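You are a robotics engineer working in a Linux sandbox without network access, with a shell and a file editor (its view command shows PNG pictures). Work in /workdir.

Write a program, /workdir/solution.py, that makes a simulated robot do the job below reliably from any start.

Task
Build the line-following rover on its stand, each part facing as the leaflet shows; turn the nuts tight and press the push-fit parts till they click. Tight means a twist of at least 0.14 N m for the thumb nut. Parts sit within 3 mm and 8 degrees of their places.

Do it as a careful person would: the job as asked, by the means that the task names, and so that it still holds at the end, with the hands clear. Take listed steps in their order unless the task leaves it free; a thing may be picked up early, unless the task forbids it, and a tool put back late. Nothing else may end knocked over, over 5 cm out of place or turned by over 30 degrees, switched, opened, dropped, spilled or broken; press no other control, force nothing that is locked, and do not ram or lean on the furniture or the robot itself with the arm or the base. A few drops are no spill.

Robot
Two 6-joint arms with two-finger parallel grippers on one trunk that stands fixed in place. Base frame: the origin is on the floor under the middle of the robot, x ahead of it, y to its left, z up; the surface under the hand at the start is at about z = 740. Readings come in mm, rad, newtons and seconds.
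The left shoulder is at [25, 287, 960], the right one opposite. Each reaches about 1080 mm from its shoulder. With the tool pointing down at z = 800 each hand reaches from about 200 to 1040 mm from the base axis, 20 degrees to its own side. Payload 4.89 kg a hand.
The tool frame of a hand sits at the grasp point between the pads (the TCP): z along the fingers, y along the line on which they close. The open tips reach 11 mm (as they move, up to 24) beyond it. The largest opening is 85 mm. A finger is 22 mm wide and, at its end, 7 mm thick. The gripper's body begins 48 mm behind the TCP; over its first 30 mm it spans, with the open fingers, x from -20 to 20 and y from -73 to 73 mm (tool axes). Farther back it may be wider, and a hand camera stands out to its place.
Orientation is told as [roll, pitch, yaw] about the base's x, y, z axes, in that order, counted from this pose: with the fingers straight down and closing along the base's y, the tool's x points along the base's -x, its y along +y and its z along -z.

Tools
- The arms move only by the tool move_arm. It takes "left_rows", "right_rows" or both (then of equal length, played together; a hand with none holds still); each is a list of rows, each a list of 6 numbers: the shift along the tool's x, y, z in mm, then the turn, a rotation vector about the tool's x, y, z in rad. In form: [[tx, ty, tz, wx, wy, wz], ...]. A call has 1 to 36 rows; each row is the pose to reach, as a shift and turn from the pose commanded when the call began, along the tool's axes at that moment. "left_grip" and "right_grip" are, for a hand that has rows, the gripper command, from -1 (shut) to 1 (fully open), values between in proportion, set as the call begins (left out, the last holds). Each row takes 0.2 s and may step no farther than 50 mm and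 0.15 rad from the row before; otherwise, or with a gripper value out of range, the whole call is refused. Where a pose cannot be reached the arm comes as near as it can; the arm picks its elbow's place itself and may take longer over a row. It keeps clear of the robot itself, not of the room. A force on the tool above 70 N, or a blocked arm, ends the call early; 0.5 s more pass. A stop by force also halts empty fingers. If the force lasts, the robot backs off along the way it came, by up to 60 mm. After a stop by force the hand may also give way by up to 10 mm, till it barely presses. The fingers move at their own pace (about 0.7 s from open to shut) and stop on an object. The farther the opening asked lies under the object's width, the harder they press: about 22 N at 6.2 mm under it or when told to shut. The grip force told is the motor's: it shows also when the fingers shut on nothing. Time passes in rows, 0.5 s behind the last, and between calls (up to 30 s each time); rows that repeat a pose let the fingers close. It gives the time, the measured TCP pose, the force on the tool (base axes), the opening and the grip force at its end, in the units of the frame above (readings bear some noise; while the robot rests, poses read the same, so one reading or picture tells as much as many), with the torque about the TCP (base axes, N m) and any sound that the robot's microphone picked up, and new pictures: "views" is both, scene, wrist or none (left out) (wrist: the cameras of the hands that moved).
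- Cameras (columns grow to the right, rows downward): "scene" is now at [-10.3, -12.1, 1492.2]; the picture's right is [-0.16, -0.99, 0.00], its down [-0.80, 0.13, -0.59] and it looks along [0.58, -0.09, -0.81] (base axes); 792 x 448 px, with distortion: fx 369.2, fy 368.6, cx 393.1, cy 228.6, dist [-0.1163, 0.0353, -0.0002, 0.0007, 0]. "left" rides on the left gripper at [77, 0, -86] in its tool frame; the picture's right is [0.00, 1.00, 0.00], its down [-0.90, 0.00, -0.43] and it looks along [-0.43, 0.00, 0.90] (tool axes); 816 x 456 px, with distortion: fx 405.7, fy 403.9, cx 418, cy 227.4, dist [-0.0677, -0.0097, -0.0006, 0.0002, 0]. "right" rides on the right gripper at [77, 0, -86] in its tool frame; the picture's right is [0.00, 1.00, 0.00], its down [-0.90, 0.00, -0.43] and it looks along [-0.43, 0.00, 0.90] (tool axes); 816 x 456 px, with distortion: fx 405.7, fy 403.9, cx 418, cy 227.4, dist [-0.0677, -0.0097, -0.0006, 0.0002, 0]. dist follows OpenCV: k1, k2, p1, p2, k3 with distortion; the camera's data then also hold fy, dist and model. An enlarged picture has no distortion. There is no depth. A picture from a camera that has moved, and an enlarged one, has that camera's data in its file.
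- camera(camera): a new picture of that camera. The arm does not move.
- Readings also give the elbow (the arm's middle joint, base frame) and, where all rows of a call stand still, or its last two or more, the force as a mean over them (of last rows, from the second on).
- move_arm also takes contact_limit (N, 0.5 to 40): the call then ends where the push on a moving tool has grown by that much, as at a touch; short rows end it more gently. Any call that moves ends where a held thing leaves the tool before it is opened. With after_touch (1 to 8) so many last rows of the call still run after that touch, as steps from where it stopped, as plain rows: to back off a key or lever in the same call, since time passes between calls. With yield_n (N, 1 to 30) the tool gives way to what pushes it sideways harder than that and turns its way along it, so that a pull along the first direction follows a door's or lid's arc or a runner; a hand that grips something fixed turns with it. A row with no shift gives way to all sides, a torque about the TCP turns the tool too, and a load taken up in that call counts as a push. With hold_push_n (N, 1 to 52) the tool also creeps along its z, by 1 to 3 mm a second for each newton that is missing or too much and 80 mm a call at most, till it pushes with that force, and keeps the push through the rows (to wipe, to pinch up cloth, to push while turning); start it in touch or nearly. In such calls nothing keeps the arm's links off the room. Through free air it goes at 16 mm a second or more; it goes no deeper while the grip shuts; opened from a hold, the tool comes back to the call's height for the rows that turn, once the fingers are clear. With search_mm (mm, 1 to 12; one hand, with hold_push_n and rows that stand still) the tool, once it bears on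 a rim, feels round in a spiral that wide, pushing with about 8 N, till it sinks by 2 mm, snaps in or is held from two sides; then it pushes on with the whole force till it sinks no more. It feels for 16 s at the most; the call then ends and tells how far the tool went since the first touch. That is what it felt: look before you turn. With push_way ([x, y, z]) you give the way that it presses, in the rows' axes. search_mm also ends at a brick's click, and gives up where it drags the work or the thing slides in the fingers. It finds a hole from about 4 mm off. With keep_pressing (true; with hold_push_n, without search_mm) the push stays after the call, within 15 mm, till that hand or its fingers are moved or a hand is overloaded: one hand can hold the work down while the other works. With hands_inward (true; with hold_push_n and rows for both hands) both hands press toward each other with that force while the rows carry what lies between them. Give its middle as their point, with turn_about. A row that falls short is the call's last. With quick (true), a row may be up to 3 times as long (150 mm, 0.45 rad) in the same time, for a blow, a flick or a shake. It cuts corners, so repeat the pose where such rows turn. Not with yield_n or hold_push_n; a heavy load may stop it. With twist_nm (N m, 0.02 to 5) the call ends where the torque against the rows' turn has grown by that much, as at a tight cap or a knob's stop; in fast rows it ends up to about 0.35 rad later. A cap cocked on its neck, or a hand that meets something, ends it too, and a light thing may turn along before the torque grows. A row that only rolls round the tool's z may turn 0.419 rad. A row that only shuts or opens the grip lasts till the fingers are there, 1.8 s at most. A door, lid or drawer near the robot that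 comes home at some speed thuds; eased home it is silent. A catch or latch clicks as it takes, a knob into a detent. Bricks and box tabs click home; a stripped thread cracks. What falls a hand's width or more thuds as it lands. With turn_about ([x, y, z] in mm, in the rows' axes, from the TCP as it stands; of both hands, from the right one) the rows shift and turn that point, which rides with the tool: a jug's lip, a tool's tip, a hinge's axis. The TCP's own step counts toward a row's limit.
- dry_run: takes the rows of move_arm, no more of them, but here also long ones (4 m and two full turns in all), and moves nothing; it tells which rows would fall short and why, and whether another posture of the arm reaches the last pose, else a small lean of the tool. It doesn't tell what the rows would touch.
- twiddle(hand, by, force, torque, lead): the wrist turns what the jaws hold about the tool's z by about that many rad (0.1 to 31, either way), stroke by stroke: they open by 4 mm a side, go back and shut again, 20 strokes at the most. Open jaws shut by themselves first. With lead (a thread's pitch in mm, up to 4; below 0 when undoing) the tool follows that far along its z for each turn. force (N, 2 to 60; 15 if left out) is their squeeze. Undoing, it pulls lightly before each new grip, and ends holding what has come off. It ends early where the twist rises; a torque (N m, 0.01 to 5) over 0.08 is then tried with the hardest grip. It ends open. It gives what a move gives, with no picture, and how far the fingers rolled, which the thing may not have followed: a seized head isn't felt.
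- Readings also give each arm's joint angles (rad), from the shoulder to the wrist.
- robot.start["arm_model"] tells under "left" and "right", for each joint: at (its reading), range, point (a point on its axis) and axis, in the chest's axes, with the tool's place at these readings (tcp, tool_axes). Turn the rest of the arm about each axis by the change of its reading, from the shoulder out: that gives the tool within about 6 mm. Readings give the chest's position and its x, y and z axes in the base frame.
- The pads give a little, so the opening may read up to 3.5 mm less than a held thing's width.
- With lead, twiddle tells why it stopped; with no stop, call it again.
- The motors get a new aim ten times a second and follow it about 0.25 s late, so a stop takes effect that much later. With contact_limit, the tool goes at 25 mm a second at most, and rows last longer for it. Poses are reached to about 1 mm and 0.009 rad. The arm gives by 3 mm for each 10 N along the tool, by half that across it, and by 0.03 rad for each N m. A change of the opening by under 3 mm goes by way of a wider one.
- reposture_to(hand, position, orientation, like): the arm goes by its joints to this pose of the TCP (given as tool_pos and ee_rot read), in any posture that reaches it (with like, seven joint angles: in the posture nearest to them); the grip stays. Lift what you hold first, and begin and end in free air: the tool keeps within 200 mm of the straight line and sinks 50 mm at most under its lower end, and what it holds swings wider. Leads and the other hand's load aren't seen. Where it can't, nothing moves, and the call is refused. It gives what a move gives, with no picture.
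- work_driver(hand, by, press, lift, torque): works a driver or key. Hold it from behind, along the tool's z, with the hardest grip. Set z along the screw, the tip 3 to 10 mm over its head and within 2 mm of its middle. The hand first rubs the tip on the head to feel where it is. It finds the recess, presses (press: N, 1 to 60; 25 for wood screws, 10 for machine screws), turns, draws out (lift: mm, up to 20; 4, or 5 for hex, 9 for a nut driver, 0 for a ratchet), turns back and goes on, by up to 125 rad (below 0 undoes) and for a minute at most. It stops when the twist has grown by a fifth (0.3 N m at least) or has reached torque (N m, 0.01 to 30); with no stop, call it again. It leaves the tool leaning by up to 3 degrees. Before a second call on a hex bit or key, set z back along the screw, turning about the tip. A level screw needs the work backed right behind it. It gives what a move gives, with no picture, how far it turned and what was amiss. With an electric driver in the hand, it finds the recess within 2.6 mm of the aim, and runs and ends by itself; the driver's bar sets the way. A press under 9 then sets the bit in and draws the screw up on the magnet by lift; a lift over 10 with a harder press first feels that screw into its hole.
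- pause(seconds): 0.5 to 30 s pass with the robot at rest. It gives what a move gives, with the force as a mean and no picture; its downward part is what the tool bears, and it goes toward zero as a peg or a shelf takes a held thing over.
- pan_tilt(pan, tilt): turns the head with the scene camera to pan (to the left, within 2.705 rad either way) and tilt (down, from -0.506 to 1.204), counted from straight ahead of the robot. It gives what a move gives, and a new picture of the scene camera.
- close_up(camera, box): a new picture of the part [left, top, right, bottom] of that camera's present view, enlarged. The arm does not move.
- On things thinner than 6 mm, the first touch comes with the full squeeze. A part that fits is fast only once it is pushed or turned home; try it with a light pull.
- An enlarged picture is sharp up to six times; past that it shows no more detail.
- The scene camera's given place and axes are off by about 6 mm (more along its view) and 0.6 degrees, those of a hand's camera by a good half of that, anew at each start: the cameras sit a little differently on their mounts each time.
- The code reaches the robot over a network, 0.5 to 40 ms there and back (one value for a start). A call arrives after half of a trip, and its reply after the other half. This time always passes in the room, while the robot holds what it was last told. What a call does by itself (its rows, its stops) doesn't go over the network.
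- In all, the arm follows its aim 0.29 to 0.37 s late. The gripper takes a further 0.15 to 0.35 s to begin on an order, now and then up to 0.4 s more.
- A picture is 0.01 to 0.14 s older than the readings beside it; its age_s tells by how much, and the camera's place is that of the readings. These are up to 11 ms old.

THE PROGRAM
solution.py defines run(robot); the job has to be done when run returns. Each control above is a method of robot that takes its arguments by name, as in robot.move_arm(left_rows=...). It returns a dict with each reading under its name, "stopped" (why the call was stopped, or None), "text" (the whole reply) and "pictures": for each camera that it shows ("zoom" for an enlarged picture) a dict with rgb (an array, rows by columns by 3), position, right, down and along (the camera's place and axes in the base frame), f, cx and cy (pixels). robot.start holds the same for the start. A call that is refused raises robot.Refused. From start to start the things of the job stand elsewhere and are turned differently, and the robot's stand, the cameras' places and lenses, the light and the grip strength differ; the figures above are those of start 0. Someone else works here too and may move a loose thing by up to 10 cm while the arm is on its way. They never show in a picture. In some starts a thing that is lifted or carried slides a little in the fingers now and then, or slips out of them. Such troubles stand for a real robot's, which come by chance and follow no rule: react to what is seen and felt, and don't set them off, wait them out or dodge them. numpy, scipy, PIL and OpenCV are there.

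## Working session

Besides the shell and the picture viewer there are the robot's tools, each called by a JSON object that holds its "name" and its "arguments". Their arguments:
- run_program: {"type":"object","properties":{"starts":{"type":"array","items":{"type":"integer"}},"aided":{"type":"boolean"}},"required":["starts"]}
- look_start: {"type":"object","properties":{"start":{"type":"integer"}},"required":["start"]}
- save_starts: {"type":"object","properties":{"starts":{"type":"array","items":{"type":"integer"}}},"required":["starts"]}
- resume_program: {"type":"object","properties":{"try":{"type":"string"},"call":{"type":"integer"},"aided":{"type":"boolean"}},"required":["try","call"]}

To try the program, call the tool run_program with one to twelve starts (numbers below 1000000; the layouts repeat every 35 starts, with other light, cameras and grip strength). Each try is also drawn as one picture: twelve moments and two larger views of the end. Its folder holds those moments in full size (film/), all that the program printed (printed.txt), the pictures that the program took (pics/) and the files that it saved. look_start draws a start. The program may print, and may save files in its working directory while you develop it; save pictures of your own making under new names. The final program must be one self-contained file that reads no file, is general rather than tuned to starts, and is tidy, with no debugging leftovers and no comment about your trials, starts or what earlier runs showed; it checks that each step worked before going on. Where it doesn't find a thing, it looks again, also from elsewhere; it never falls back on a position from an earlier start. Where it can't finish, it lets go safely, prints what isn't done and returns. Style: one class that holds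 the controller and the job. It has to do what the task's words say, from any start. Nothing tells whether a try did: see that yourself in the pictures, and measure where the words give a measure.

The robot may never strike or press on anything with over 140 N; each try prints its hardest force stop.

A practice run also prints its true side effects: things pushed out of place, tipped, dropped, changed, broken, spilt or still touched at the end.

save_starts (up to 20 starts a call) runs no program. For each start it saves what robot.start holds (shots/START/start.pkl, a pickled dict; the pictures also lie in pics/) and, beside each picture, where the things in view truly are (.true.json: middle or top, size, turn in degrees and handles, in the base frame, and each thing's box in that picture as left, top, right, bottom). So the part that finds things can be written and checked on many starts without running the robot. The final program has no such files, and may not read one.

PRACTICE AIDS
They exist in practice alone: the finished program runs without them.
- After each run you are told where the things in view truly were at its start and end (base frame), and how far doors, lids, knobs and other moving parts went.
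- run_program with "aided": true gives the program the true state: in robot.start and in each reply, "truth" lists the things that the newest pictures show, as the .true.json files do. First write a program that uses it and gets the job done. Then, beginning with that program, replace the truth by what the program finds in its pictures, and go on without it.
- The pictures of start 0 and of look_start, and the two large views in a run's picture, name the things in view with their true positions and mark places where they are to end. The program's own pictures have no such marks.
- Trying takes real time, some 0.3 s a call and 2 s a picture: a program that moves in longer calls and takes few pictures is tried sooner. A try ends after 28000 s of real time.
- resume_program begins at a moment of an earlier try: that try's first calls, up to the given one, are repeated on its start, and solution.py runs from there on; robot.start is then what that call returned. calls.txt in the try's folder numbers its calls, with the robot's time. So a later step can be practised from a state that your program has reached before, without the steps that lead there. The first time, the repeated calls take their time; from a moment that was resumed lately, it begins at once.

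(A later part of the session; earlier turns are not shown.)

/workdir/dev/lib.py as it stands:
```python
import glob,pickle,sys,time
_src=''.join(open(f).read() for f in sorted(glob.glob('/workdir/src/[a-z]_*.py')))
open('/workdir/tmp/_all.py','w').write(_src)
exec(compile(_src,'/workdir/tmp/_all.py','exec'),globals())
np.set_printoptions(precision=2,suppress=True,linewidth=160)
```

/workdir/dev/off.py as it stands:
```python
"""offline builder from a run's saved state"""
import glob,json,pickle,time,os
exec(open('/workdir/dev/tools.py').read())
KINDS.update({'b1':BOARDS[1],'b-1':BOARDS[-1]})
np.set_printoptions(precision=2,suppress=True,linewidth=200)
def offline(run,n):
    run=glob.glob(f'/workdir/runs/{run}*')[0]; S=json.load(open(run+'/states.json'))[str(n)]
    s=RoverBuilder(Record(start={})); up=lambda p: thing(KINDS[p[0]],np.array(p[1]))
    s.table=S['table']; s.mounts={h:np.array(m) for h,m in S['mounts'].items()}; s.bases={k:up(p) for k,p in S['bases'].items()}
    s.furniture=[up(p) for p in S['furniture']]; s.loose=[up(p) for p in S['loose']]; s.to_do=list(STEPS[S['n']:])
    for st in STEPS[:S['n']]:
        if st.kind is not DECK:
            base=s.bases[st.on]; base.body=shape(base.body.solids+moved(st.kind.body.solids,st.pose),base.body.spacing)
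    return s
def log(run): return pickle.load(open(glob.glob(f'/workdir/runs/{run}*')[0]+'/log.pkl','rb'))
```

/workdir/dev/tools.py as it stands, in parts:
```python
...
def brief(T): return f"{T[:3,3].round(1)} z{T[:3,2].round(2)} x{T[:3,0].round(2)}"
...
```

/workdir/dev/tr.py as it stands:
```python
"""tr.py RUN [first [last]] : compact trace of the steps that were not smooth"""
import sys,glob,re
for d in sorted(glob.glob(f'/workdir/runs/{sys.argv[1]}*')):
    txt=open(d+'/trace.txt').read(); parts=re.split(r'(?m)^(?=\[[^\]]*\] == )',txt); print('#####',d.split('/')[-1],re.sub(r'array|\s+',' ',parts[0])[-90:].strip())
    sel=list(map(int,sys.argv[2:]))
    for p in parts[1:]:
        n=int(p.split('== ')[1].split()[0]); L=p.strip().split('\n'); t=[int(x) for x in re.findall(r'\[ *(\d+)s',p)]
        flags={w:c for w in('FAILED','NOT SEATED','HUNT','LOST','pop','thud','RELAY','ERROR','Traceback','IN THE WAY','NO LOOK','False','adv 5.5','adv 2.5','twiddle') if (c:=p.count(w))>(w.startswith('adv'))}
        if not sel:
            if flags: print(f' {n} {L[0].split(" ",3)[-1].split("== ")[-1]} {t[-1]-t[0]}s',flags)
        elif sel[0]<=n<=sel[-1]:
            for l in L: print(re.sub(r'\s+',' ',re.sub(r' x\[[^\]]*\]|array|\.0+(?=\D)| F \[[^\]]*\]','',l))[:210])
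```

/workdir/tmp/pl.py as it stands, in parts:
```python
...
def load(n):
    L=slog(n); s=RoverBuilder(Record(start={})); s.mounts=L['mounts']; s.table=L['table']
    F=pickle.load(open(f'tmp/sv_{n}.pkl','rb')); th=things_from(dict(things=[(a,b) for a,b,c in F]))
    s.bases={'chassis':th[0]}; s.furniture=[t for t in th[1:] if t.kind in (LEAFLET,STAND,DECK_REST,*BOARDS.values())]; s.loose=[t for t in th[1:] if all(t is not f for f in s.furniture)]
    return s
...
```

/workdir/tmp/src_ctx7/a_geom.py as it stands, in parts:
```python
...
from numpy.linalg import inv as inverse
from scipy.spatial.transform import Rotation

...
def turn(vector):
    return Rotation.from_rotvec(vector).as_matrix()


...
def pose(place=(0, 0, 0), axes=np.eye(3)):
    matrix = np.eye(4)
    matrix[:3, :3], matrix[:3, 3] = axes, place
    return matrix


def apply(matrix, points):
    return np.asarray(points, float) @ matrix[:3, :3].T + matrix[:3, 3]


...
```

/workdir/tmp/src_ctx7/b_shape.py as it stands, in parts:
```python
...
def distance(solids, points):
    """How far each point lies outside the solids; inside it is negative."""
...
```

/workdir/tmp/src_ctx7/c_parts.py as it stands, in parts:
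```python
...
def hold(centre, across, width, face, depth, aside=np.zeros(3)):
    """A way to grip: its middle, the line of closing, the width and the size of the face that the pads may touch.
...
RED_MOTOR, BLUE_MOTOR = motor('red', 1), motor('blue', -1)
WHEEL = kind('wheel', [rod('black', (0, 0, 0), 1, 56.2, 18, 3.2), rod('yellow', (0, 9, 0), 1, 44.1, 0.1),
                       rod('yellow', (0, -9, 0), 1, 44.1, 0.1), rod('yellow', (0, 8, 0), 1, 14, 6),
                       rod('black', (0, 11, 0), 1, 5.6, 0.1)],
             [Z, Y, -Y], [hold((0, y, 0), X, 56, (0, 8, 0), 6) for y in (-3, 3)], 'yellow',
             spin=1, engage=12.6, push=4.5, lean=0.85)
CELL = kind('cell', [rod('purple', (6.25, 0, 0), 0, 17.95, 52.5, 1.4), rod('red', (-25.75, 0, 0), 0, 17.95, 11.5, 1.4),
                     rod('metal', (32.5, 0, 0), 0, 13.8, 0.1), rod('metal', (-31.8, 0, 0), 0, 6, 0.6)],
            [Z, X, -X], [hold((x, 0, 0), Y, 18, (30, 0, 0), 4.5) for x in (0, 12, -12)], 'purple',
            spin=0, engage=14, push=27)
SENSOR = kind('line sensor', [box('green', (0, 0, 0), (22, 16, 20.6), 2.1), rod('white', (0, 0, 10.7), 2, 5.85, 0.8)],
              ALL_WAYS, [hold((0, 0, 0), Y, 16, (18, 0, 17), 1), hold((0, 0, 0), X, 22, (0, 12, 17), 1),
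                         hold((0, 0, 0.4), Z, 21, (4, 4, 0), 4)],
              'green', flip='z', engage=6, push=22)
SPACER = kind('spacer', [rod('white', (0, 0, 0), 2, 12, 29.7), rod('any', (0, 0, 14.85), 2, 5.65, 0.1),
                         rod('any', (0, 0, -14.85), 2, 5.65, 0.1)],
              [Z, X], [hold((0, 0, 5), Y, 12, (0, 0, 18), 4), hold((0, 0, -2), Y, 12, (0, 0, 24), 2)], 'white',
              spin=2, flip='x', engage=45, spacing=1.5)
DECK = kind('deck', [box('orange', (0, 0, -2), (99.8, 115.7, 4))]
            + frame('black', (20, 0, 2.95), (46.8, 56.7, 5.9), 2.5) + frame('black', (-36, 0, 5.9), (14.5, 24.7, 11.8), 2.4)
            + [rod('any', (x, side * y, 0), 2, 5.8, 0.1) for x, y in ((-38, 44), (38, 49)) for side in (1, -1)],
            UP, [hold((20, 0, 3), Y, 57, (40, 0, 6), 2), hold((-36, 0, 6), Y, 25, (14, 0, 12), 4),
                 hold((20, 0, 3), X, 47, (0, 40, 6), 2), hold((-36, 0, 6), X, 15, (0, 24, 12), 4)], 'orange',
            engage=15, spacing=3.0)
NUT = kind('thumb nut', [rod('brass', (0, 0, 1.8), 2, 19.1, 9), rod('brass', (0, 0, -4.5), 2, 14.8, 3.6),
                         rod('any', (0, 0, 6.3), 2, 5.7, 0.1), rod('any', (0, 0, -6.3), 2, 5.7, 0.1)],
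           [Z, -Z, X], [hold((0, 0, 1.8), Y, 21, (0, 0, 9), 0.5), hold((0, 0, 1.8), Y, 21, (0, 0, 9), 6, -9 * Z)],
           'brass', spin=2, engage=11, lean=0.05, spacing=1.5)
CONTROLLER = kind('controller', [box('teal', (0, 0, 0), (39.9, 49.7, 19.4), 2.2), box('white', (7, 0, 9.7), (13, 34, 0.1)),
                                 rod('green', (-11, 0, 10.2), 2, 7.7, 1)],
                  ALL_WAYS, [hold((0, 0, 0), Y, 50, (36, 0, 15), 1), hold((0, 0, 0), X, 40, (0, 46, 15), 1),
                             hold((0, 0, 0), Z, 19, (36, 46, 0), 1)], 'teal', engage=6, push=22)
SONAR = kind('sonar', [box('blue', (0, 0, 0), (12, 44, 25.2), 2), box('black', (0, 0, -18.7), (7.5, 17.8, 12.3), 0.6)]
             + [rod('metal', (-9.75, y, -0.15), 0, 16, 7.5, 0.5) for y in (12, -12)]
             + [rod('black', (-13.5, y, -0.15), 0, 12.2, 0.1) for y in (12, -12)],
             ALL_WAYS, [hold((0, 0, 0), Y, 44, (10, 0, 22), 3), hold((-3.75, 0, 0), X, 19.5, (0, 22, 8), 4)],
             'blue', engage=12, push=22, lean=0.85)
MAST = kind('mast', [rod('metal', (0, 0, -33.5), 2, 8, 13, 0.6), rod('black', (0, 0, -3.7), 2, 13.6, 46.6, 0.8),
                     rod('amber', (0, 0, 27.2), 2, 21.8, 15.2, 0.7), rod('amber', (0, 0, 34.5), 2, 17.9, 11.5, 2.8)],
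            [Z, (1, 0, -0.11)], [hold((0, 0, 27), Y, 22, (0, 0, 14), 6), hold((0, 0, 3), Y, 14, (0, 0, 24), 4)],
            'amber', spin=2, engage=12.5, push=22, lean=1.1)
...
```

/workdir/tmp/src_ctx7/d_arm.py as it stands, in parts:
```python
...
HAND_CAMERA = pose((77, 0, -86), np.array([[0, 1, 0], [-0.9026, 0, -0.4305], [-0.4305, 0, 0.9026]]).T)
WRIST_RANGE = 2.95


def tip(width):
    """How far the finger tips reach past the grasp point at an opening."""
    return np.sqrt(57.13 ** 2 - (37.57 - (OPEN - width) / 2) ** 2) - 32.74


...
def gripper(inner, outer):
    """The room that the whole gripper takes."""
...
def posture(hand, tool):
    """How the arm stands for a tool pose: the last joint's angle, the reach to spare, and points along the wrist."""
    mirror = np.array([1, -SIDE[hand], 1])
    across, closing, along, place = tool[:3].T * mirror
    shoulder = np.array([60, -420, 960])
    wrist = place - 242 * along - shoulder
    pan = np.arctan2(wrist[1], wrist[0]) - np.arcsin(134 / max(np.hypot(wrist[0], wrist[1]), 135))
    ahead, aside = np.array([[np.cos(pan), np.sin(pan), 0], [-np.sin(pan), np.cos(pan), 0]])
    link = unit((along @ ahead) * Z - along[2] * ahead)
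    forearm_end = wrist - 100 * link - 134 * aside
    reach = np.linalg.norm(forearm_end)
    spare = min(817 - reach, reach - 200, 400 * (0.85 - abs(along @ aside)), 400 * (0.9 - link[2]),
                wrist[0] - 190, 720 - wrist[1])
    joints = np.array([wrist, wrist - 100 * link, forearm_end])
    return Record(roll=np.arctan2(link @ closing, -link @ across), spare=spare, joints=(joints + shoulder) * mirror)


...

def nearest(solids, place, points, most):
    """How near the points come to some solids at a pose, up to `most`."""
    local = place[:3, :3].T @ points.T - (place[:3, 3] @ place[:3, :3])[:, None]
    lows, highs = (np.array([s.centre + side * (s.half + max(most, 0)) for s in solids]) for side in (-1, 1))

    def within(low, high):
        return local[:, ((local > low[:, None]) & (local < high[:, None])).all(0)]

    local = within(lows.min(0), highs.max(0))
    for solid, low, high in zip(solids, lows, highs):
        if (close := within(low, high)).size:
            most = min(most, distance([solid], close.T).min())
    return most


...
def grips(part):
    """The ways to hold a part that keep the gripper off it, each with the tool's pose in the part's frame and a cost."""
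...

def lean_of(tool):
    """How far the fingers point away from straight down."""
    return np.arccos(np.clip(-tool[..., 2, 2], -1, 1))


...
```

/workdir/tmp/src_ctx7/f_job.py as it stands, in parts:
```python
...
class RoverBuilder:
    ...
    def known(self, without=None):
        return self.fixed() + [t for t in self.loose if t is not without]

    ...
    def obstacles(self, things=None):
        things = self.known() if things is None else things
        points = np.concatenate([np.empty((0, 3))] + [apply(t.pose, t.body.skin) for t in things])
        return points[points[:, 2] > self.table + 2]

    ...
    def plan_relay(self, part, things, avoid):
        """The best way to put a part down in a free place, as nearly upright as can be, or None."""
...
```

```bash
cd /workdir && grep -h "cpu" runs/022*/trace.txt | cut -c1-400; nproc; free -g | head -2; tail -n 12 runs/022_start9/printed.txt | cut -c1-300; grep -n "leant\|hardest" runs/022_start9/trace.txt | head -5 | cut -c1-420
```

```text
[2750s c1088] cpu {'play': 4, 'travel': 15, 'picture': 5, 'look': 30, 'go_and_look': 42, 'calibrate': 14, 'sweep': 18, 'find_furniture': 3, 'find_parts': 155, 'survey': 90, 'locate': 78, 'plan_seating': 78, 'grasp': 8, 'track': 8, 'aim': 8, 'secure': 12, 'do': 322, 'hunt': 123, 'plan_relay': 3}
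[2686s c921] cpu {'play': 3, 'travel': 10, 'picture': 3, 'look': 18, 'go_and_look': 20, 'calibrate': 13, 'sweep': 4, 'find_furniture': 3, 'find_parts': 81, 'survey': 105, 'locate': 70, 'plan_seating': 91, 'grasp': 8, 'track': 8, 'aim': 8, 'secure': 12, 'do': 208, 'plan_relay': 6}
[3150s c1002] cpu {'play': 3, 'travel': 16, 'picture': 4, 'look': 24, 'go_and_look': 32, 'calibrate': 13, 'sweep': 4, 'find_furniture': 3, 'find_parts': 108, 'survey': 96, 'locate': 128, 'plan_seating': 235, 'grasp': 11, 'track': 7, 'aim': 8, 'secure': 12, 'do': 698, 'plan_relay': 250, 'hunt': 41}
[2724s c933] cpu {'play': 3, 'travel': 11, 'picture': 4, 'look': 20, 'go_and_look': 22, 'calibrate': 13, 'sweep': 3, 'find_furniture': 3, 'find_parts': 61, 'survey': 81, 'locate': 91, 'plan_seating': 125, 'grasp': 8, 'track': 9, 'aim': 9, 'secure': 14, 'do': 299, 'hunt': 5, 'plan_relay': 36}
[2705s c939] cpu {'play': 3, 'travel': 9, 'picture': 3, 'look': 18, 'go_and_look': 20, 'calibrate': 13, 'sweep': 4, 'find_furniture': 3, 'find_parts': 79, 'survey': 103, 'locate': 74, 'plan_seating': 77, 'grasp': 8, 'track': 8, 'aim': 8, 'secure': 12, 'do': 195, 'plan_relay': 4}
[2761s c910] cpu {'play': 3, 'travel': 11, 'picture': 3, 'look': 19, 'go_and_look': 23, 'calibrate': 13, 'sweep': 3, 'find_furniture': 3, 'find_parts': 110, 'survey': 132, 'locate': 73, 'plan_seating': 136, 'grasp': 9, 'track': 8, 'aim': 8, 'secure': 13, 'do': 321, 'plan_relay': 67, 'hunt': 4}
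2
               total        used        free      shared  buff/cache   available
Mem:               3           0           3           0           0           3
The rover is built.
real 2761 s; {'FAILED': 1, 'HUNT': 1, 'LOST': 1, 'RELAY': 3, 'PROD': 4}
46:[ 791s c214]    . {'contact_limit': 3} d [ 31.9 -69.1 -30.4] F [0.9, -0.2, -0.6] w 17.4 ['the left forearm leant on something, up to 57 N', 'hardest press of base, trunk or arm so far: 57 N']
47:[ 792s c215]    . {} d [ 32.6 -69.4 -28.8] F [0.1, -0.6, -0.6] w 28.0 ['the left forearm leant on something, up to 59 N', 'hardest press of base, trunk or arm so far: 59 N']
48:[ 793s c216]    . {} d [ -7.9 -66.9  -0.9] F [0.5, 0.3, -0.5] w 28.0 ['the left forearm leant on something, up to 59 N', 'hardest press of base, trunk or arm so far: 59 N']
50:[ 796s c218]    . {} d [ 483.2  499.3 1081.8] F [-0.2, 0.2, -0.3] w 84.7 ['hardest press of base, trunk or arm so far: 59 N']
51:[ 798s c219]    . {} d [764.6 -90.2 867.5] F [0.0, 0.2, 0.1] w 85.0 ['hardest press of base, trunk or arm so far: 59 N']
```

```bash
cd /workdir && cat dev/tools.py; cat tmp/pl.py; python dev/tr.py 022_start4 16
```

```text
exec(open('/workdir/dev/lib.py').read())
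def undist(pic):
    if 'dist' not in pic: return pic
    K=np.array([[pic['f'],0,pic['cx']],[0,pic['fy'],pic['cy']],[0,0,1]]); N=K.copy(); N[1,1]=K[0,0]
    return {**pic,'rgb':cv2.undistort(pic['rgb'],K,np.array(pic['dist'],float),None,N)}
def cam_of(pic):
    R=np.array([pic['right'],pic['down'],pic['along']],float).T; u,_,vt=np.linalg.svd(R); return pose(pic['position'],u@vt)
def paint(view,things,sc=1):
    im=cv2.resize(np.clip(view.rgb[:,:,::-1],0,255).astype(np.uint8),None,fx=sc,fy=sc,interpolation=cv2.INTER_CUBIC)
    for body,T in things:
        o=outline(body,apply(inverse(T),view.eye)); P=apply(T,o.points); ok=seen(view,P)
        for (u,v),cr in zip(((project(view,P)+0.5)*sc-0.5)[ok],o.crease[ok]): cv2.circle(im,(int(u*16),int(v*16)),14,(0,255,0) if cr else (255,0,255),-1,cv2.LINE_AA,4)
    return im
def crop(view,things,centre,r,size=300):
    im=paint(view,things,2); u,v=project(view,np.array(centre,float))*2; s=r*2*view.focal/np.linalg.norm(view.eye-centre)
    return cv2.warpAffine(im,np.array([[size/2/s,0,size/2-u*size/2/s],[0,size/2/s,size/2-v*size/2/s]]),(size,size),flags=cv2.INTER_AREA)
def sheet(ims,cols,out='/workdir/tmp/m.png'):
    ims=list(ims); H=max(i.shape[0] for i in ims); W=max(i.shape[1] for i in ims)
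    ims=[cv2.copyMakeBorder(i,0,H-i.shape[0],0,W-i.shape[1],0) for i in ims]
    while len(ims)%cols: ims.append(np.zeros_like(ims[0]))
    cv2.imwrite(out,np.vstack([np.hstack(ims[i:i+cols]) for i in range(0,len(ims),cols)]))
def brief(T): return f"{T[:3,3].round(1)} z{T[:3,2].round(2)} x{T[:3,0].round(2)}"
def crop(view,things,centre,r,size=300):
    u,v=project(view,np.array(centre,float)); s=r*view.focal/np.linalg.norm(view.eye-centre); k=size/2/s
    im=cv2.warpAffine(np.clip(view.rgb[:,:,::-1],0,255).astype(np.uint8),np.array([[k,0,size/2-u*k],[0,k,size/2-v*k]]),(size,size),flags=cv2.INTER_CUBIC)
    for body,T in things:
        o=outline(body,apply(inverse(T),view.eye)); P=apply(T,o.points); ok=seen(view,P)
        for (a,b),cr in zip(((project(view,P)-(u,v))*k+size/2)[ok],o.crease[ok]): cv2.circle(im,(int(a*16),int(b*16)),16,(0,255,0) if cr else (255,0,255),-1,cv2.LINE_AA,4)
    return im
KINDS={k.name:k for k in [RED_MOTOR,BLUE_MOTOR,WHEEL,CELL,SENSOR,SPACER,DECK,NUT,CONTROLLER,SONAR,MAST,CHASSIS,STAND,DECK_REST,LEAFLET]}
def view_from(e,mounts=None):
    if e['pic']['rgb'].ndim<3: e={**e,'pic':{**e['pic'],'rgb':cv2.imdecode(e['pic']['rgb'],1)}}
    m=HAND_CAMERA if mounts is None else mounts[e['hand']]
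    v=make_view(e['pic'],e['tool']@m,[(shape(fingers(e['width']),50),e['tool'])]); v.tool=e['tool']; v.hand=e['hand']; return v
def things_from(D):
    return [thing(KINDS.get(n) or BOARDS[1 if T[1,3]>D['things'][0][1][1,3] else -1],T) for n,T in D['things']]
exec(open('/workdir/dev/sv.py').read())
import sys
def load(n):
    L=slog(n); s=RoverBuilder(Record(start={})); s.mounts=L['mounts']; s.table=L['table']
    F=pickle.load(open(f'tmp/sv_{n}.pkl','rb')); th=things_from(dict(things=[(a,b) for a,b,c in F]))
    s.bases={'chassis':th[0]}; s.furniture=[t for t in th[1:] if t.kind in (LEAFLET,STAND,DECK_REST,*BOARDS.values())]; s.loose=[t for t in th[1:] if all(t is not f for f in s.furniture)]
    return s
if __name__=='__main__':
  for n in map(int,sys.argv[1:]):
    s=load(n); out=[]; t0=time.process_time()
    for k,step in enumerate(STEPS):
        c=sorted((t for t in s.loose if t.kind is step.kind),key=lambda t:np.linalg.norm((t.pose-s.seat_of(step))[:3,3]))
        part=c[0]; tag=''
        for it in range(4):
            plan=s.plan_seating(part,step,s.known(part))
            if plan: tag+=plan.hand[0]; break
            if s.plan_seating(part,step,s.fixed()): tag+='B'; break
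            r=s.plan_relay(part,s.known(part),[s.seat_of(step)[:3,3],part.pose[:3,3]])
            if not r: tag+='NONE '+brief(part.pose); break
            tag+=">"+str((r.goal-s.chassis)[:2,3].round()); part.pose=shifted(r.goal,-3*Z)
        if step.kind.push and not s.plan_prod(step,s.known(part)): tag+='(noprod)'
        s.accept(part,step,s.seat_of(step)); s.to_do.pop(0)
        out.append(step.kind.name[:3]+':'+tag)
    print(n,f'{time.process_time()-t0:.0f}s',' '.join(out),flush=True)
##### 022_start4 -0.14, 0.1 ])), ('right',  ([-3.72, 3.87, -0.26, -0.23, 0.24, 0.21]))] missing {} weak []
[2237s c763] == 16 thumb nut
[2257s c771] locate thumb nut True [ 601. -422.2 746.3] z[ 0.01 -0. 1. ] moved [0.86 0.08] views [132, 133, 134] share 0.58
[2259s c771] plan right w 21 open 34 cost 0 take z [-0.01 0. -1. ] goal [707.3 -9. 838.4] z[-0. 0. -1.] spare 231
[2273s c780] take w 20.9 [ 0.33 0. -0.18 0. 0.17 -0.13] view 135
[2280s c782] . {} d [706.1 -8.5 860.7] w 0.1 ['stopped in row 18 (right hand): the held thing left the tool; the commanded pose is now the measured one']
[2280s c782] TRAVEL FAILED right [707.4 -9.3 857.2] z[ 0. -0. -1.] from [706.1 -8.5 860.7] z[ 0. 0. -1.]
[2281s c783] LOST {'thumb nut': ([705.95, -8.13, 835.46])}
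[2295s c790] HUNT thumb nut [705.95 -8.13 835.46] ['[699.9 -59.4 745.7] z[-0.06 -0.1 -0.99]']
[2344s c805] locate thumb nut True [700.1 -59.5 745.9] z[ 0.01 -0.02 -1. ] moved [0.29 0.1 ] views [139, 140, 141, 142, 143, 144] share 0.5
[2344s c805] plan NONE
[2344s c805] plan NONE
[2371s c805] RELAY right w 21 open 34 cost 0.9 take z [-0.09 0.69 -0.72] goal [ 540.5 -119.8 773.2] z[ 0.71 -0. -0.71] spare 62
[2388s c812] take w 20.9 [ 0.5 0. -0.32 0.07 0.09 0.04] view 145
[2390s c814] . {} d [702.3 -73.1 788.8] w 0 ['stopped in row 1 (right hand): the held thing left the tool; the commanded pose is now the measured one']
[2390s c814] LOST {'thumb nut': ([700.29, -60.36, 769.83])}
[2390s c814] put down {'thumb nut': ([700.29, -60.36, 769.83])}
[2403s c821] HUNT thumb nut [700.29 -60.36 769.83] ['[675.3 -66.5 749.2] z[-0.33 0.59 0.74]']
[2415s c826] locate thumb nut True [675.7 -66.4 748.2] z[-0.37 0.53 0.77] moved [1.05 0.08] views [149, 150] share 0.59
[2434s c826] plan NONE
[2449s c826] plan NONE
[2513s c826] RELAY NONE
[2539s c831] locate controller True [ 750.2 -184. 756.1] z[0.33 0. 0.94] moved [0.41 0.01] views [151, 152] share 0.64
[2541s c831] RELAY right w 50 open 63 cost 0 take z [-0.07 -0.03 -1. ] goal [ 584.5 -126.7 779.7] z[-0. -0.26 -0.97] spare 175
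[2551s c838] take w 47.9 [-0.35 0. -0.08 0.13 -0.1 -0.08] view 153
[2557s c841] . {'contact_limit': 3} d [ 585.7 -127. 776.6] w 47.9 ['touch']
[2558s c843] put down {'thumb nut': ([675.66, -66.4 , 748.21]), 'controller': ([ 585.67, -132.34, 757.66])}
[2566s c848] locate thumb nut True [676. -66.5 748.2] z[-0.38 0.52 0.77] moved [0.34 0.02] views [154, 155] share 0.62
[2579s c848] plan NONE
[2593s c848] plan NONE
[2663s c848] RELAY NONE
[2688s c852] locate controller True [ 585.6 -132.1 757.6] z[0. 0.01 1. ] moved [0.27 0.01] views [156, 157] share 0.42
[2691s c852] RELAY right w 50 open 63 cost 0 take z [-0. -0.01 -1. ] goal [ 584.5 -131.8 780.4] z[ 0. 0. -1.] spare 289
[2707s c862] take w 48.4 [-0.77 0. 0.96 -0.38 -0.4 -0.3 ] view 158
[2712s c864] . {} d [ 583.8 -132.4 797.7] w 0 ['stopped in row 17 (right hand): the held thing left the tool; the commanded pose is now the measured one']
[2712s c864] TRAVEL FAILED right [ 583.9 -131.7 798.3] z[-0.01 -0.01 -1. ] from [ 583.8 -132.4 797.7] z[-0.01 -0. -1. ]
[2713s c865] LOST {'controller': ([ 584.38, -132.48, 776.98]), 'thumb nut': ([675.99, -66.48, 748.18])}
[2713s c865] put down {'controller': ([ 584.38, -132.48, 776.98]), 'thumb nut': ([675.99, -66.48, 748.18])}
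[2723s c870] locate thumb nut True [675.8 -66.6 748.8] z[-0.38 0.54 0.75] moved [0.65 0.03] views [159, 160] share 0.6
[2740s c870] plan NONE
[2757s c870] plan NONE
[2827s c870] RELAY NONE
[2849s c875] locate mast True [ 785.8 -248.2 780.1] z[ 0. -0. 1.] moved [0.37 0. ] views [161, 162] share 0.65
[2852s c875] RELAY right w 22 open 35 cost 0 take z [-0. 0. -1.] goal [ 590.5 -137.8 836. ] z[ 0. 0. -1.] spare 174
[2859s c880] take w 22 [-0.38 0. 0.3 -0.14 -0.17 -0.09] view 163
[2864s c883] . {'contact_limit': 3} d [ 590.4 -137.5 852.5] w 22 ['touch']
[2866s c885] put down {'controller': ([ 584.38, -132.48, 776.98]), 'thumb nut': ([675.79, -66.63, 748.78]), 'mast': ([ 590.64, -137.46, 807.13])}
[2866s c885] STEP FAILED
```

```bash
cd /workdir && cat > tmp/prof.py <<'E'
exec(open('/workdir/dev/off.py').read())
import cProfile,pstats
s=offline('022_start4',17)
L=[t for t in s.loose if t.kind is NUT]; print([brief(t.pose) for t in L], len(s.obstacles()))
part=L[0]
print({k.name:len(grips(k)) for k in (RED_MOTOR,WHEEL,CELL,SENSOR,SPACER,DECK,NUT,CONTROLLER,SONAR,MAST)})
pr=cProfile.Profile(); pr.enable()
r=s.plan_relay(part,s.known(part),[part.pose[:3,3]])
pr.disable(); print(r and r.hand); pstats.Stats(pr).sort_stats('cumtime').print_stats(14)
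E
python tmp/prof.py 2>&1 | cut -c1-150
```

```text
['[675.8 -66.6 748.8] z[-0.38  0.54  0.75] x[ 0.74 -0.31  0.59]'] 37538
{'red motor': 1008, 'wheel': 416, 'cell': 702, 'line sensor': 668, 'spacer': 428, 'deck': 160, 'thumb nut': 224, 'controller': 692, 'sonar': 544, 'mas
None
         2991886 function calls (2990978 primitive calls) in 59.312 seconds

   Ordered by: cumulative time
   List reduced from 141 to 14 due to restriction <14>

   ncalls  tottime  percall  cumtime  percall filename:lineno(function)
        1    0.006    0.006   59.315   59.315 /workdir/tmp/_all.py:1470(plan_relay)
        1    0.022    0.022   59.237   59.237 /workdir/tmp/_all.py:1401(plan)
    333/1    0.056    0.000   58.620   58.620 /workdir/tmp/_all.py:517(cheapest)
      332    0.003    0.000   58.618    0.177 /workdir/tmp/_all.py:1421(extra)
     9072    0.187    0.000   58.553    0.006 /workdir/tmp/_all.py:1423(<lambda>)
     9072    0.441    0.000   58.366    0.006 /workdir/tmp/_all.py:1386(hardship)
     7386   12.189    0.002   53.384    0.007 /workdir/tmp/_all.py:476(clearance)
     7610    3.883    0.001   36.750    0.005 /workdir/tmp/_all.py:461(nearest)
    91320   15.582    0.000   27.376    0.000 /workdir/tmp/_all.py:466(within)
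   254667   14.398    0.000   14.398    0.000 {method 'reduce' of 'numpy.ufunc' objects}
    91321    0.182    0.000   11.795    0.000 {method 'all' of 'numpy.ndarray' objects}
    31614    3.054    0.000    4.808    0.000 /workdir/tmp/_all.py:422(posture)
    12836    0.039    0.000    4.020    0.000 {built-in method builtins.all}
```

```bash
cd /workdir && python dev/tr.py 022_start5 8 8 | cut -c1-190; grep -h "seated\|SEATED" runs/022*/trace.txt runs/021*/trace.txt | wc -l; python - <<'E'
import glob,re
for d in sorted(glob.glob('/workdir/runs/022*')):
    txt=open(d+'/trace.txt').read(); parts=re.split(r'(?m)^(?=\[[^\]]*\] == )',txt)
    print(d[-6:],' '.join(p.split('== ')[1].split()[0]+':'+','.join(re.findall(r'(?:seated|SEATED).*share ([-\d.]+)',p)) for p in parts[1:]))
E
```

```text
##### 022_start5 0.66, -1.91, 0.52, -0.11, -0.02, -0.23]))] missing {} weak [('spacer', np.float64(0.29))]
[ 827s c366] == 8 spacer
[ 839s c372] locate spacer True [489.8 198.1 762. ] z[-0. -0.01 1. ] moved [1.57 0.01] views [83, 84] share 0.45
[ 849s c372] plan left w 12 open 25 cost 0 take z [ 0. 0.01 -1. ] goal [531.2 -16.7 812.7] z[-0. -0. -1.] spare 171
[ 860s c381] take w 11.5 [ 0.16 0. -0.17 0.01 0.16 0.05] view 85
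[ 868s c385] aim held [-0.38 0.03 -0.1 -0.04 -0.38 0. ] base [ 0.27 0.03 -0.16 -0.1 -0.12 0.01] view 86
[ 872s c389] adv 5.5 [-0. 0.3 46.8] 40.4:-0 [ 0.1 0.7 40.4] w 11.5
[ 887s c399] adv 8 [ 0.1 0.7 40.4] -0.7:-0!touch -0.8:2 -0.8:2 -0.8:5 -0.8:7 -0.8:7 -0.8:9(-2,1,-0) -0.8:5 -0.8:0 [-0.3 1.3 -0.8] w 11.5
[ 890s c403] NOT SEATED view 87 [-0.47 0.5 0.21 2.75 0.22 0. ] share 0.09 owed 0 base [-0.22 0.17 0.05 -0.19 -0. -0.15]
[ 904s c410] locate spacer True [512.4 -16.6 790.3] z[-1. -0.01 0.01] moved [19.2 1.56] views [88, 89] share 0.21
[ 909s c410] plan NONE
[ 914s c410] plan NONE
[ 924s c410] RELAY right w 12 open 25 cost 0.4 take z [-0.71 -0.01 -0.7 ] goal [455. 86.3 787.8] z[ 0.5 0.5 -0.71] spare 132
[ 941s c418] take w 11.3 [-0.07 0. 0.75 -0. 0.03 0.64] view 90
[ 949s c423] put down {'spacer': ([467.4 , 100.65, 758.67])}
[ 961s c430] locate spacer True [463.8 108.2 753.3] z[-0.65 -0.76 -0. ] moved [9.89 1.57] views [91, 92] share 0.74
[ 973s c430] plan NONE
[ 986s c430] plan NONE
[1027s c430] RELAY left w 12 open 25 cost 2.1 take z [-0.46 -0.54 -0.71] goal [523.9 152. 788.6] z[ 0.71 -0. -0.71] spare 115
[1047s c436] take w 11.2 [ 0.71 0. -0.17 -0.22 0.41 0.22] view 93
[1056s c439] . {'contact_limit': 3} d [524. 152. 785.9] w 11.2 ['touch']
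[1058s c441] put down {'spacer': ([544.35, 151.83, 762.92])}
[1068s c446] locate spacer True [544.4 151.8 762.4] z[ 0. -0. 1.] moved [0.55 0. ] views [94, 95] share 0.57
[1074s c446] plan left w 12 open 25 cost 0 take z [-0. 0. -1.] goal [531.3 -16.1 812.2] z[ 0. -0.01 -1. ] spare 244
[1085s c453] take w 12.1 [-0.34 0. -0.11 -0.1 -0.04 0.13] view 96
[1092s c457] aim held [-0.33 0. -0.02 0.15 -0.71 0. ] base [ 0.13 0.09 0.18 0.07 -0.04 0.14] view 97
[1098s c463] adv 5.5 [ 0.5 0.8 47.2] 41.7:-0 [-0.5 0.7 41.7] w 12.1
[1118s c476] adv 8 [-0.5 0.7 41.7] 32.5:-0!touch 31.7:-0 31.8:0 -0.4:0!touch -0.4:0 -0.5:3(-2,1,-0) -0.5:3(-1,-1,0) -0.5:4(2,-1,0) -0.5:7(-1,0,-0) -0.5:7 -0.5:9(-2,0,-0) -0.5:5 -0.5:2(2,-1,0
[1122s c480] NOT SEATED view 98 [-0.13 0.39 0.17 3.17 0.27 0. ] share 0.07 owed 0 base [ 0.51 -0.61 -0.04 -0.15 0.01 -0.16]
[1146s c490] locate spacer True [531.5 -16.6 786.6] z[ 0. -0. 1.] moved [0.93 0.01] views [99, 100, 101] share 0.28
[1148s c490] seated view 101 [-0.16 0.03 -0.17 0.22 0.14 -0. ] share 0.28 owed 0 base [-0.2 0.42 -0.41 0.22 0.17 0.25]
176
start1 0:0.66 1:0.63 2:0.73 3:0.73 4:0.93 5:0.91 6:0.91 7:0.9 8:0.14 9:0.44 10:0.28 11:0.32 12:0.86 13:0.72 14:0.61 15:0.72,0.67 16: 17:0.68 18:0.61 19:0.73
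start2 0:0.66 1:0.73 2:0.73 3:0.71 4:0.88 5:0.86 6:0.87 7:0.87 8:0.12 9:0.4 10:0.24 11:0.26 12:0.84 13:0.72 14:0.66 15:0.68 16:0.59 17:0.7 18:0.59 19:0.72
start4 0:0.66 1:0.61 2:0.76 3:0.76 4:0.91 5:0.89 6:0.83 7:0.9 8:0.14 9:0.41 10:0.33 11:0.32 12:0.82 13:0.73 14:0.58 15:0.64 16: 17:0.4 18:0.58 19:0.77
start5 0:0.65 1:0.61 2:0.7 3:0.75 4:0.92 5:0.87 6:0.85 7:0.88 8:0.09,0.07,0.28 9:0.45 10:0.27 11:0.26 12:0.8 13:0.75 14:0.63 15:0.66 16:0.57 17:0.62 18:0.62 19:0.68
start7 0:0.67 1:0.67 2:0.73 3:0.75 4:0.87 5:0.89 6:0.9 7:0.9 8:0.12 9:0.4 10:0.29 11:0.26 12:0.82 13:0.73 14:0.75 15:0.68 16:0.56 17:0.68 18:0.56 19:0.72
start9 0:0.67 1:0.61 2:0.72 3:0.72 4:0.88 5:0.85 6:0.9 7:0.87 8:0.11 9:0.41 10:0.31 11:0.28 12:0.83 13:0.73 14:0.6 15:0.66 16:0.57 17:0.62 18:0.58 19:0.67
```

```bash
cd /workdir && python - <<'E'
import re
def sub(f,a,b,n=1):
    s=open(f).read(); assert s.count(a)>=1,(f,a); 
    if n==1: assert s.count(a)==1,(f,a,s.count(a))
    open(f,'w').write(s.replace(a,b))
A,B,C,D,V,J=['src/'+x for x in('a_geom.py','b_shape.py','c_parts.py','d_arm.py','e_vision.py','f_job.py')]
sub(A,"from scipy.spatial.transform import Rotation","from scipy.spatial import cKDTree\nfrom scipy.spatial.transform import Rotation")
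sub(C,"2, 14.8, 3.6)","2, 10.7, 3.6)")
sub(C,"""           [Z, -Z, X], [hold((0, 0, 1.8), Y, 21, (0, 0, 9), 0.5), hold((0, 0, 1.8), Y, 21, (0, 0, 9), 6, -9 * Z)],
""","""           [Z, -Z, X, (0.65, 0, 0.76)],
           [hold((0, 0, 1.8), Y, 21, (0, 0, 9), 0.5), hold((0, 0, 1.8), Y, 21, (0, 0, 9), 6, -9 * Z)],
""")
s=open(D).read()
i=s.index('def nearest(solids'); j=s.index('def lean_of')
s=s[:i]+'''def cloud_of(points):
    return cKDTree(points, leafsize=32, balanced_tree=False, compact_nodes=False)


def nearest(solids, place, cloud, most, least=-np.inf):
    """How near a cloud of points comes to some solids at a pose: up to `most`, and only roughly if under `least`."""
    for solid in solids:
        if most < least:
            break
        close = cloud.query_ball_point(apply(place, solid.centre), np.linalg.norm(solid.half) + max(most, 0))
        if close:
            most = min(most, distance([solid], (cloud.data[close] - place[:3, 3]) @ place[:3, :3]).min())
    return most


def clearance(hand, tool, opening, cloud, floor, load=None, most=25, least=-np.inf):
    """How near the arm, with its fingers between two openings and with its load, comes to a cloud or the floor."""
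    solids, joints = gripper(*opening), posture(hand, tool).joints
    bottom = tool[2, 3] + min(s.centre @ tool[2, :3] - s.half @ np.abs(tool[2, :3]) for s in solids)
    most = min(most, bottom - floor, joints[:, 2].min() - JOINT_RADIUS - floor)
    if load:
        place = tool @ load.pose
        most = min(most, apply(place, load.body.corners)[:, 2].min() - floor)
        most = nearest(load.body.solids, place, cloud, most, least)
    most = nearest(solids, tool, cloud, most, least)
    return min(most, cloud.query(joints, distance_upper_bound=JOINT_RADIUS + max(most, 0))[0].min() - JOINT_RADIUS)


def grips(part, awkward):
    """The ways to hold a part that keep the gripper off it, each with the tool's pose in the part's frame and a cost.

    The awkward ones have the part beside the middle of the pads, or pinch it from its ends.
    """
    ways, own, found = list(part.holds), cloud_of(part.body.skin), []
    if awkward and part.spin is not None:
        axis, size = np.eye(3)[part.spin], part.body.high - part.body.low
        ways.append(hold((part.body.high + part.body.low) / 2, axis, size @ axis, 0.55 * size * (1 - axis), 4))
    for (rank, way), sign, angle, less, aside in itertools.product(
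            enumerate(ways), (1, -1), np.arange(24) * np.pi / 12, (0, 1.5, 3, 5, 7, 9), (0, 4, -4, 8, -8)):
        if (aside != 0 or rank == len(part.holds)) != awkward:
            continue
        across, depth = sign * way.across, way.depth - less
        along = turn(across * angle) @ np.roll(way.across, 1)
        axes = np.c_[np.cross(across, along), across, along]
        touch = way.touch @ axes
        bite = np.minimum(depth - touch[:, 2], 11 - np.abs(touch[:, 0] - aside)).max()
        tool = pose(way.centre + axes @ (aside, 0, depth - tip(way.width)), axes)
        if bite >= 2 and nearest(gripper(way.width + 2, way.width + 8), tool, own, 1, 0.4) > 0.4:
            cost = 0.3 * rank + 0.15 * less + 0.5 * max(4 - bite, 0) + 0.1 * abs(aside)
            found.append(Record(tool=tool, width=way.width, cost=cost))
    return found


'''+s[j:]
s=s.replace("WRIST_RANGE = 2.95\n","WRIST_RANGE = 2.95\nJOINT_RADIUS = 90.0\n")
s=s.replace("    joints = np.array([wrist, wrist - 100 * link, forearm_end])\n","    joints = forearm_end + np.outer((0, 67, 134), aside)\n")
open(D,'w').write(s)
E
grep -n "obstacles(\|points" src/f_job.py
```

```text
113:        start, points = self.tool(hand), self.obstacles()
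119:            return clearance(hand, tool, span, points, floor, self.load) if reachable(hand, tool, 3) else -99
169:    def obstacles(self, things=None):
171:        points = np.concatenate([np.empty((0, 3))] + [apply(t.pose, t.body.skin) for t in things])
172:        return points[points[:, 2] > self.table + 2]
178:        points = self.obstacles(things)
179:        cells = np.round((points[:, :2] - grid[0, 0, :2]) / 6).astype(int)
181:        np.maximum.at(grid[..., 2], tuple(cells[inside].T), points[inside, 2])
228:        points, options = self.obstacles(), []
236:            if clearance(hand, tool, (OPEN, OPEN), points, self.table + HEADROOM - 20) < 20:
429:    def hardship(self, hand, tool, opening, points, way_in=(0, 0, 0)):
434:        room = clearance(hand, tool, opening, points, self.table, most=4)
436:            room = clearance(hand, before, opening, points, self.table, most=room)
451:        places, points, options = np.array(look_alikes(part.kind, part.pose)), self.obstacles(things), []
467:                hand, take[0] @ grip.tool, (grip.width, take[1]), points))
472:                hand, goal @ grip.tool, (grip.width, grip.width + play), points, way_in))
533:        way, place, points = self.way(step), self.seat_of(step), self.obstacles(things)
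543:            option[0], shifted(option[1], -3 * way), (0, 0), points, way * 12))[1]
548:            clearance(hand, p, opening, self.obstacles([t]), -np.inf, load, 4) < 0.7
619:        axes, points = part.pose[:3, :3], self.obstacles()
622:            hand, shifted(place, 3 * Z) @ inverse(self.load.pose), (self.width(hand), self.width(hand) + 10), points)))
```

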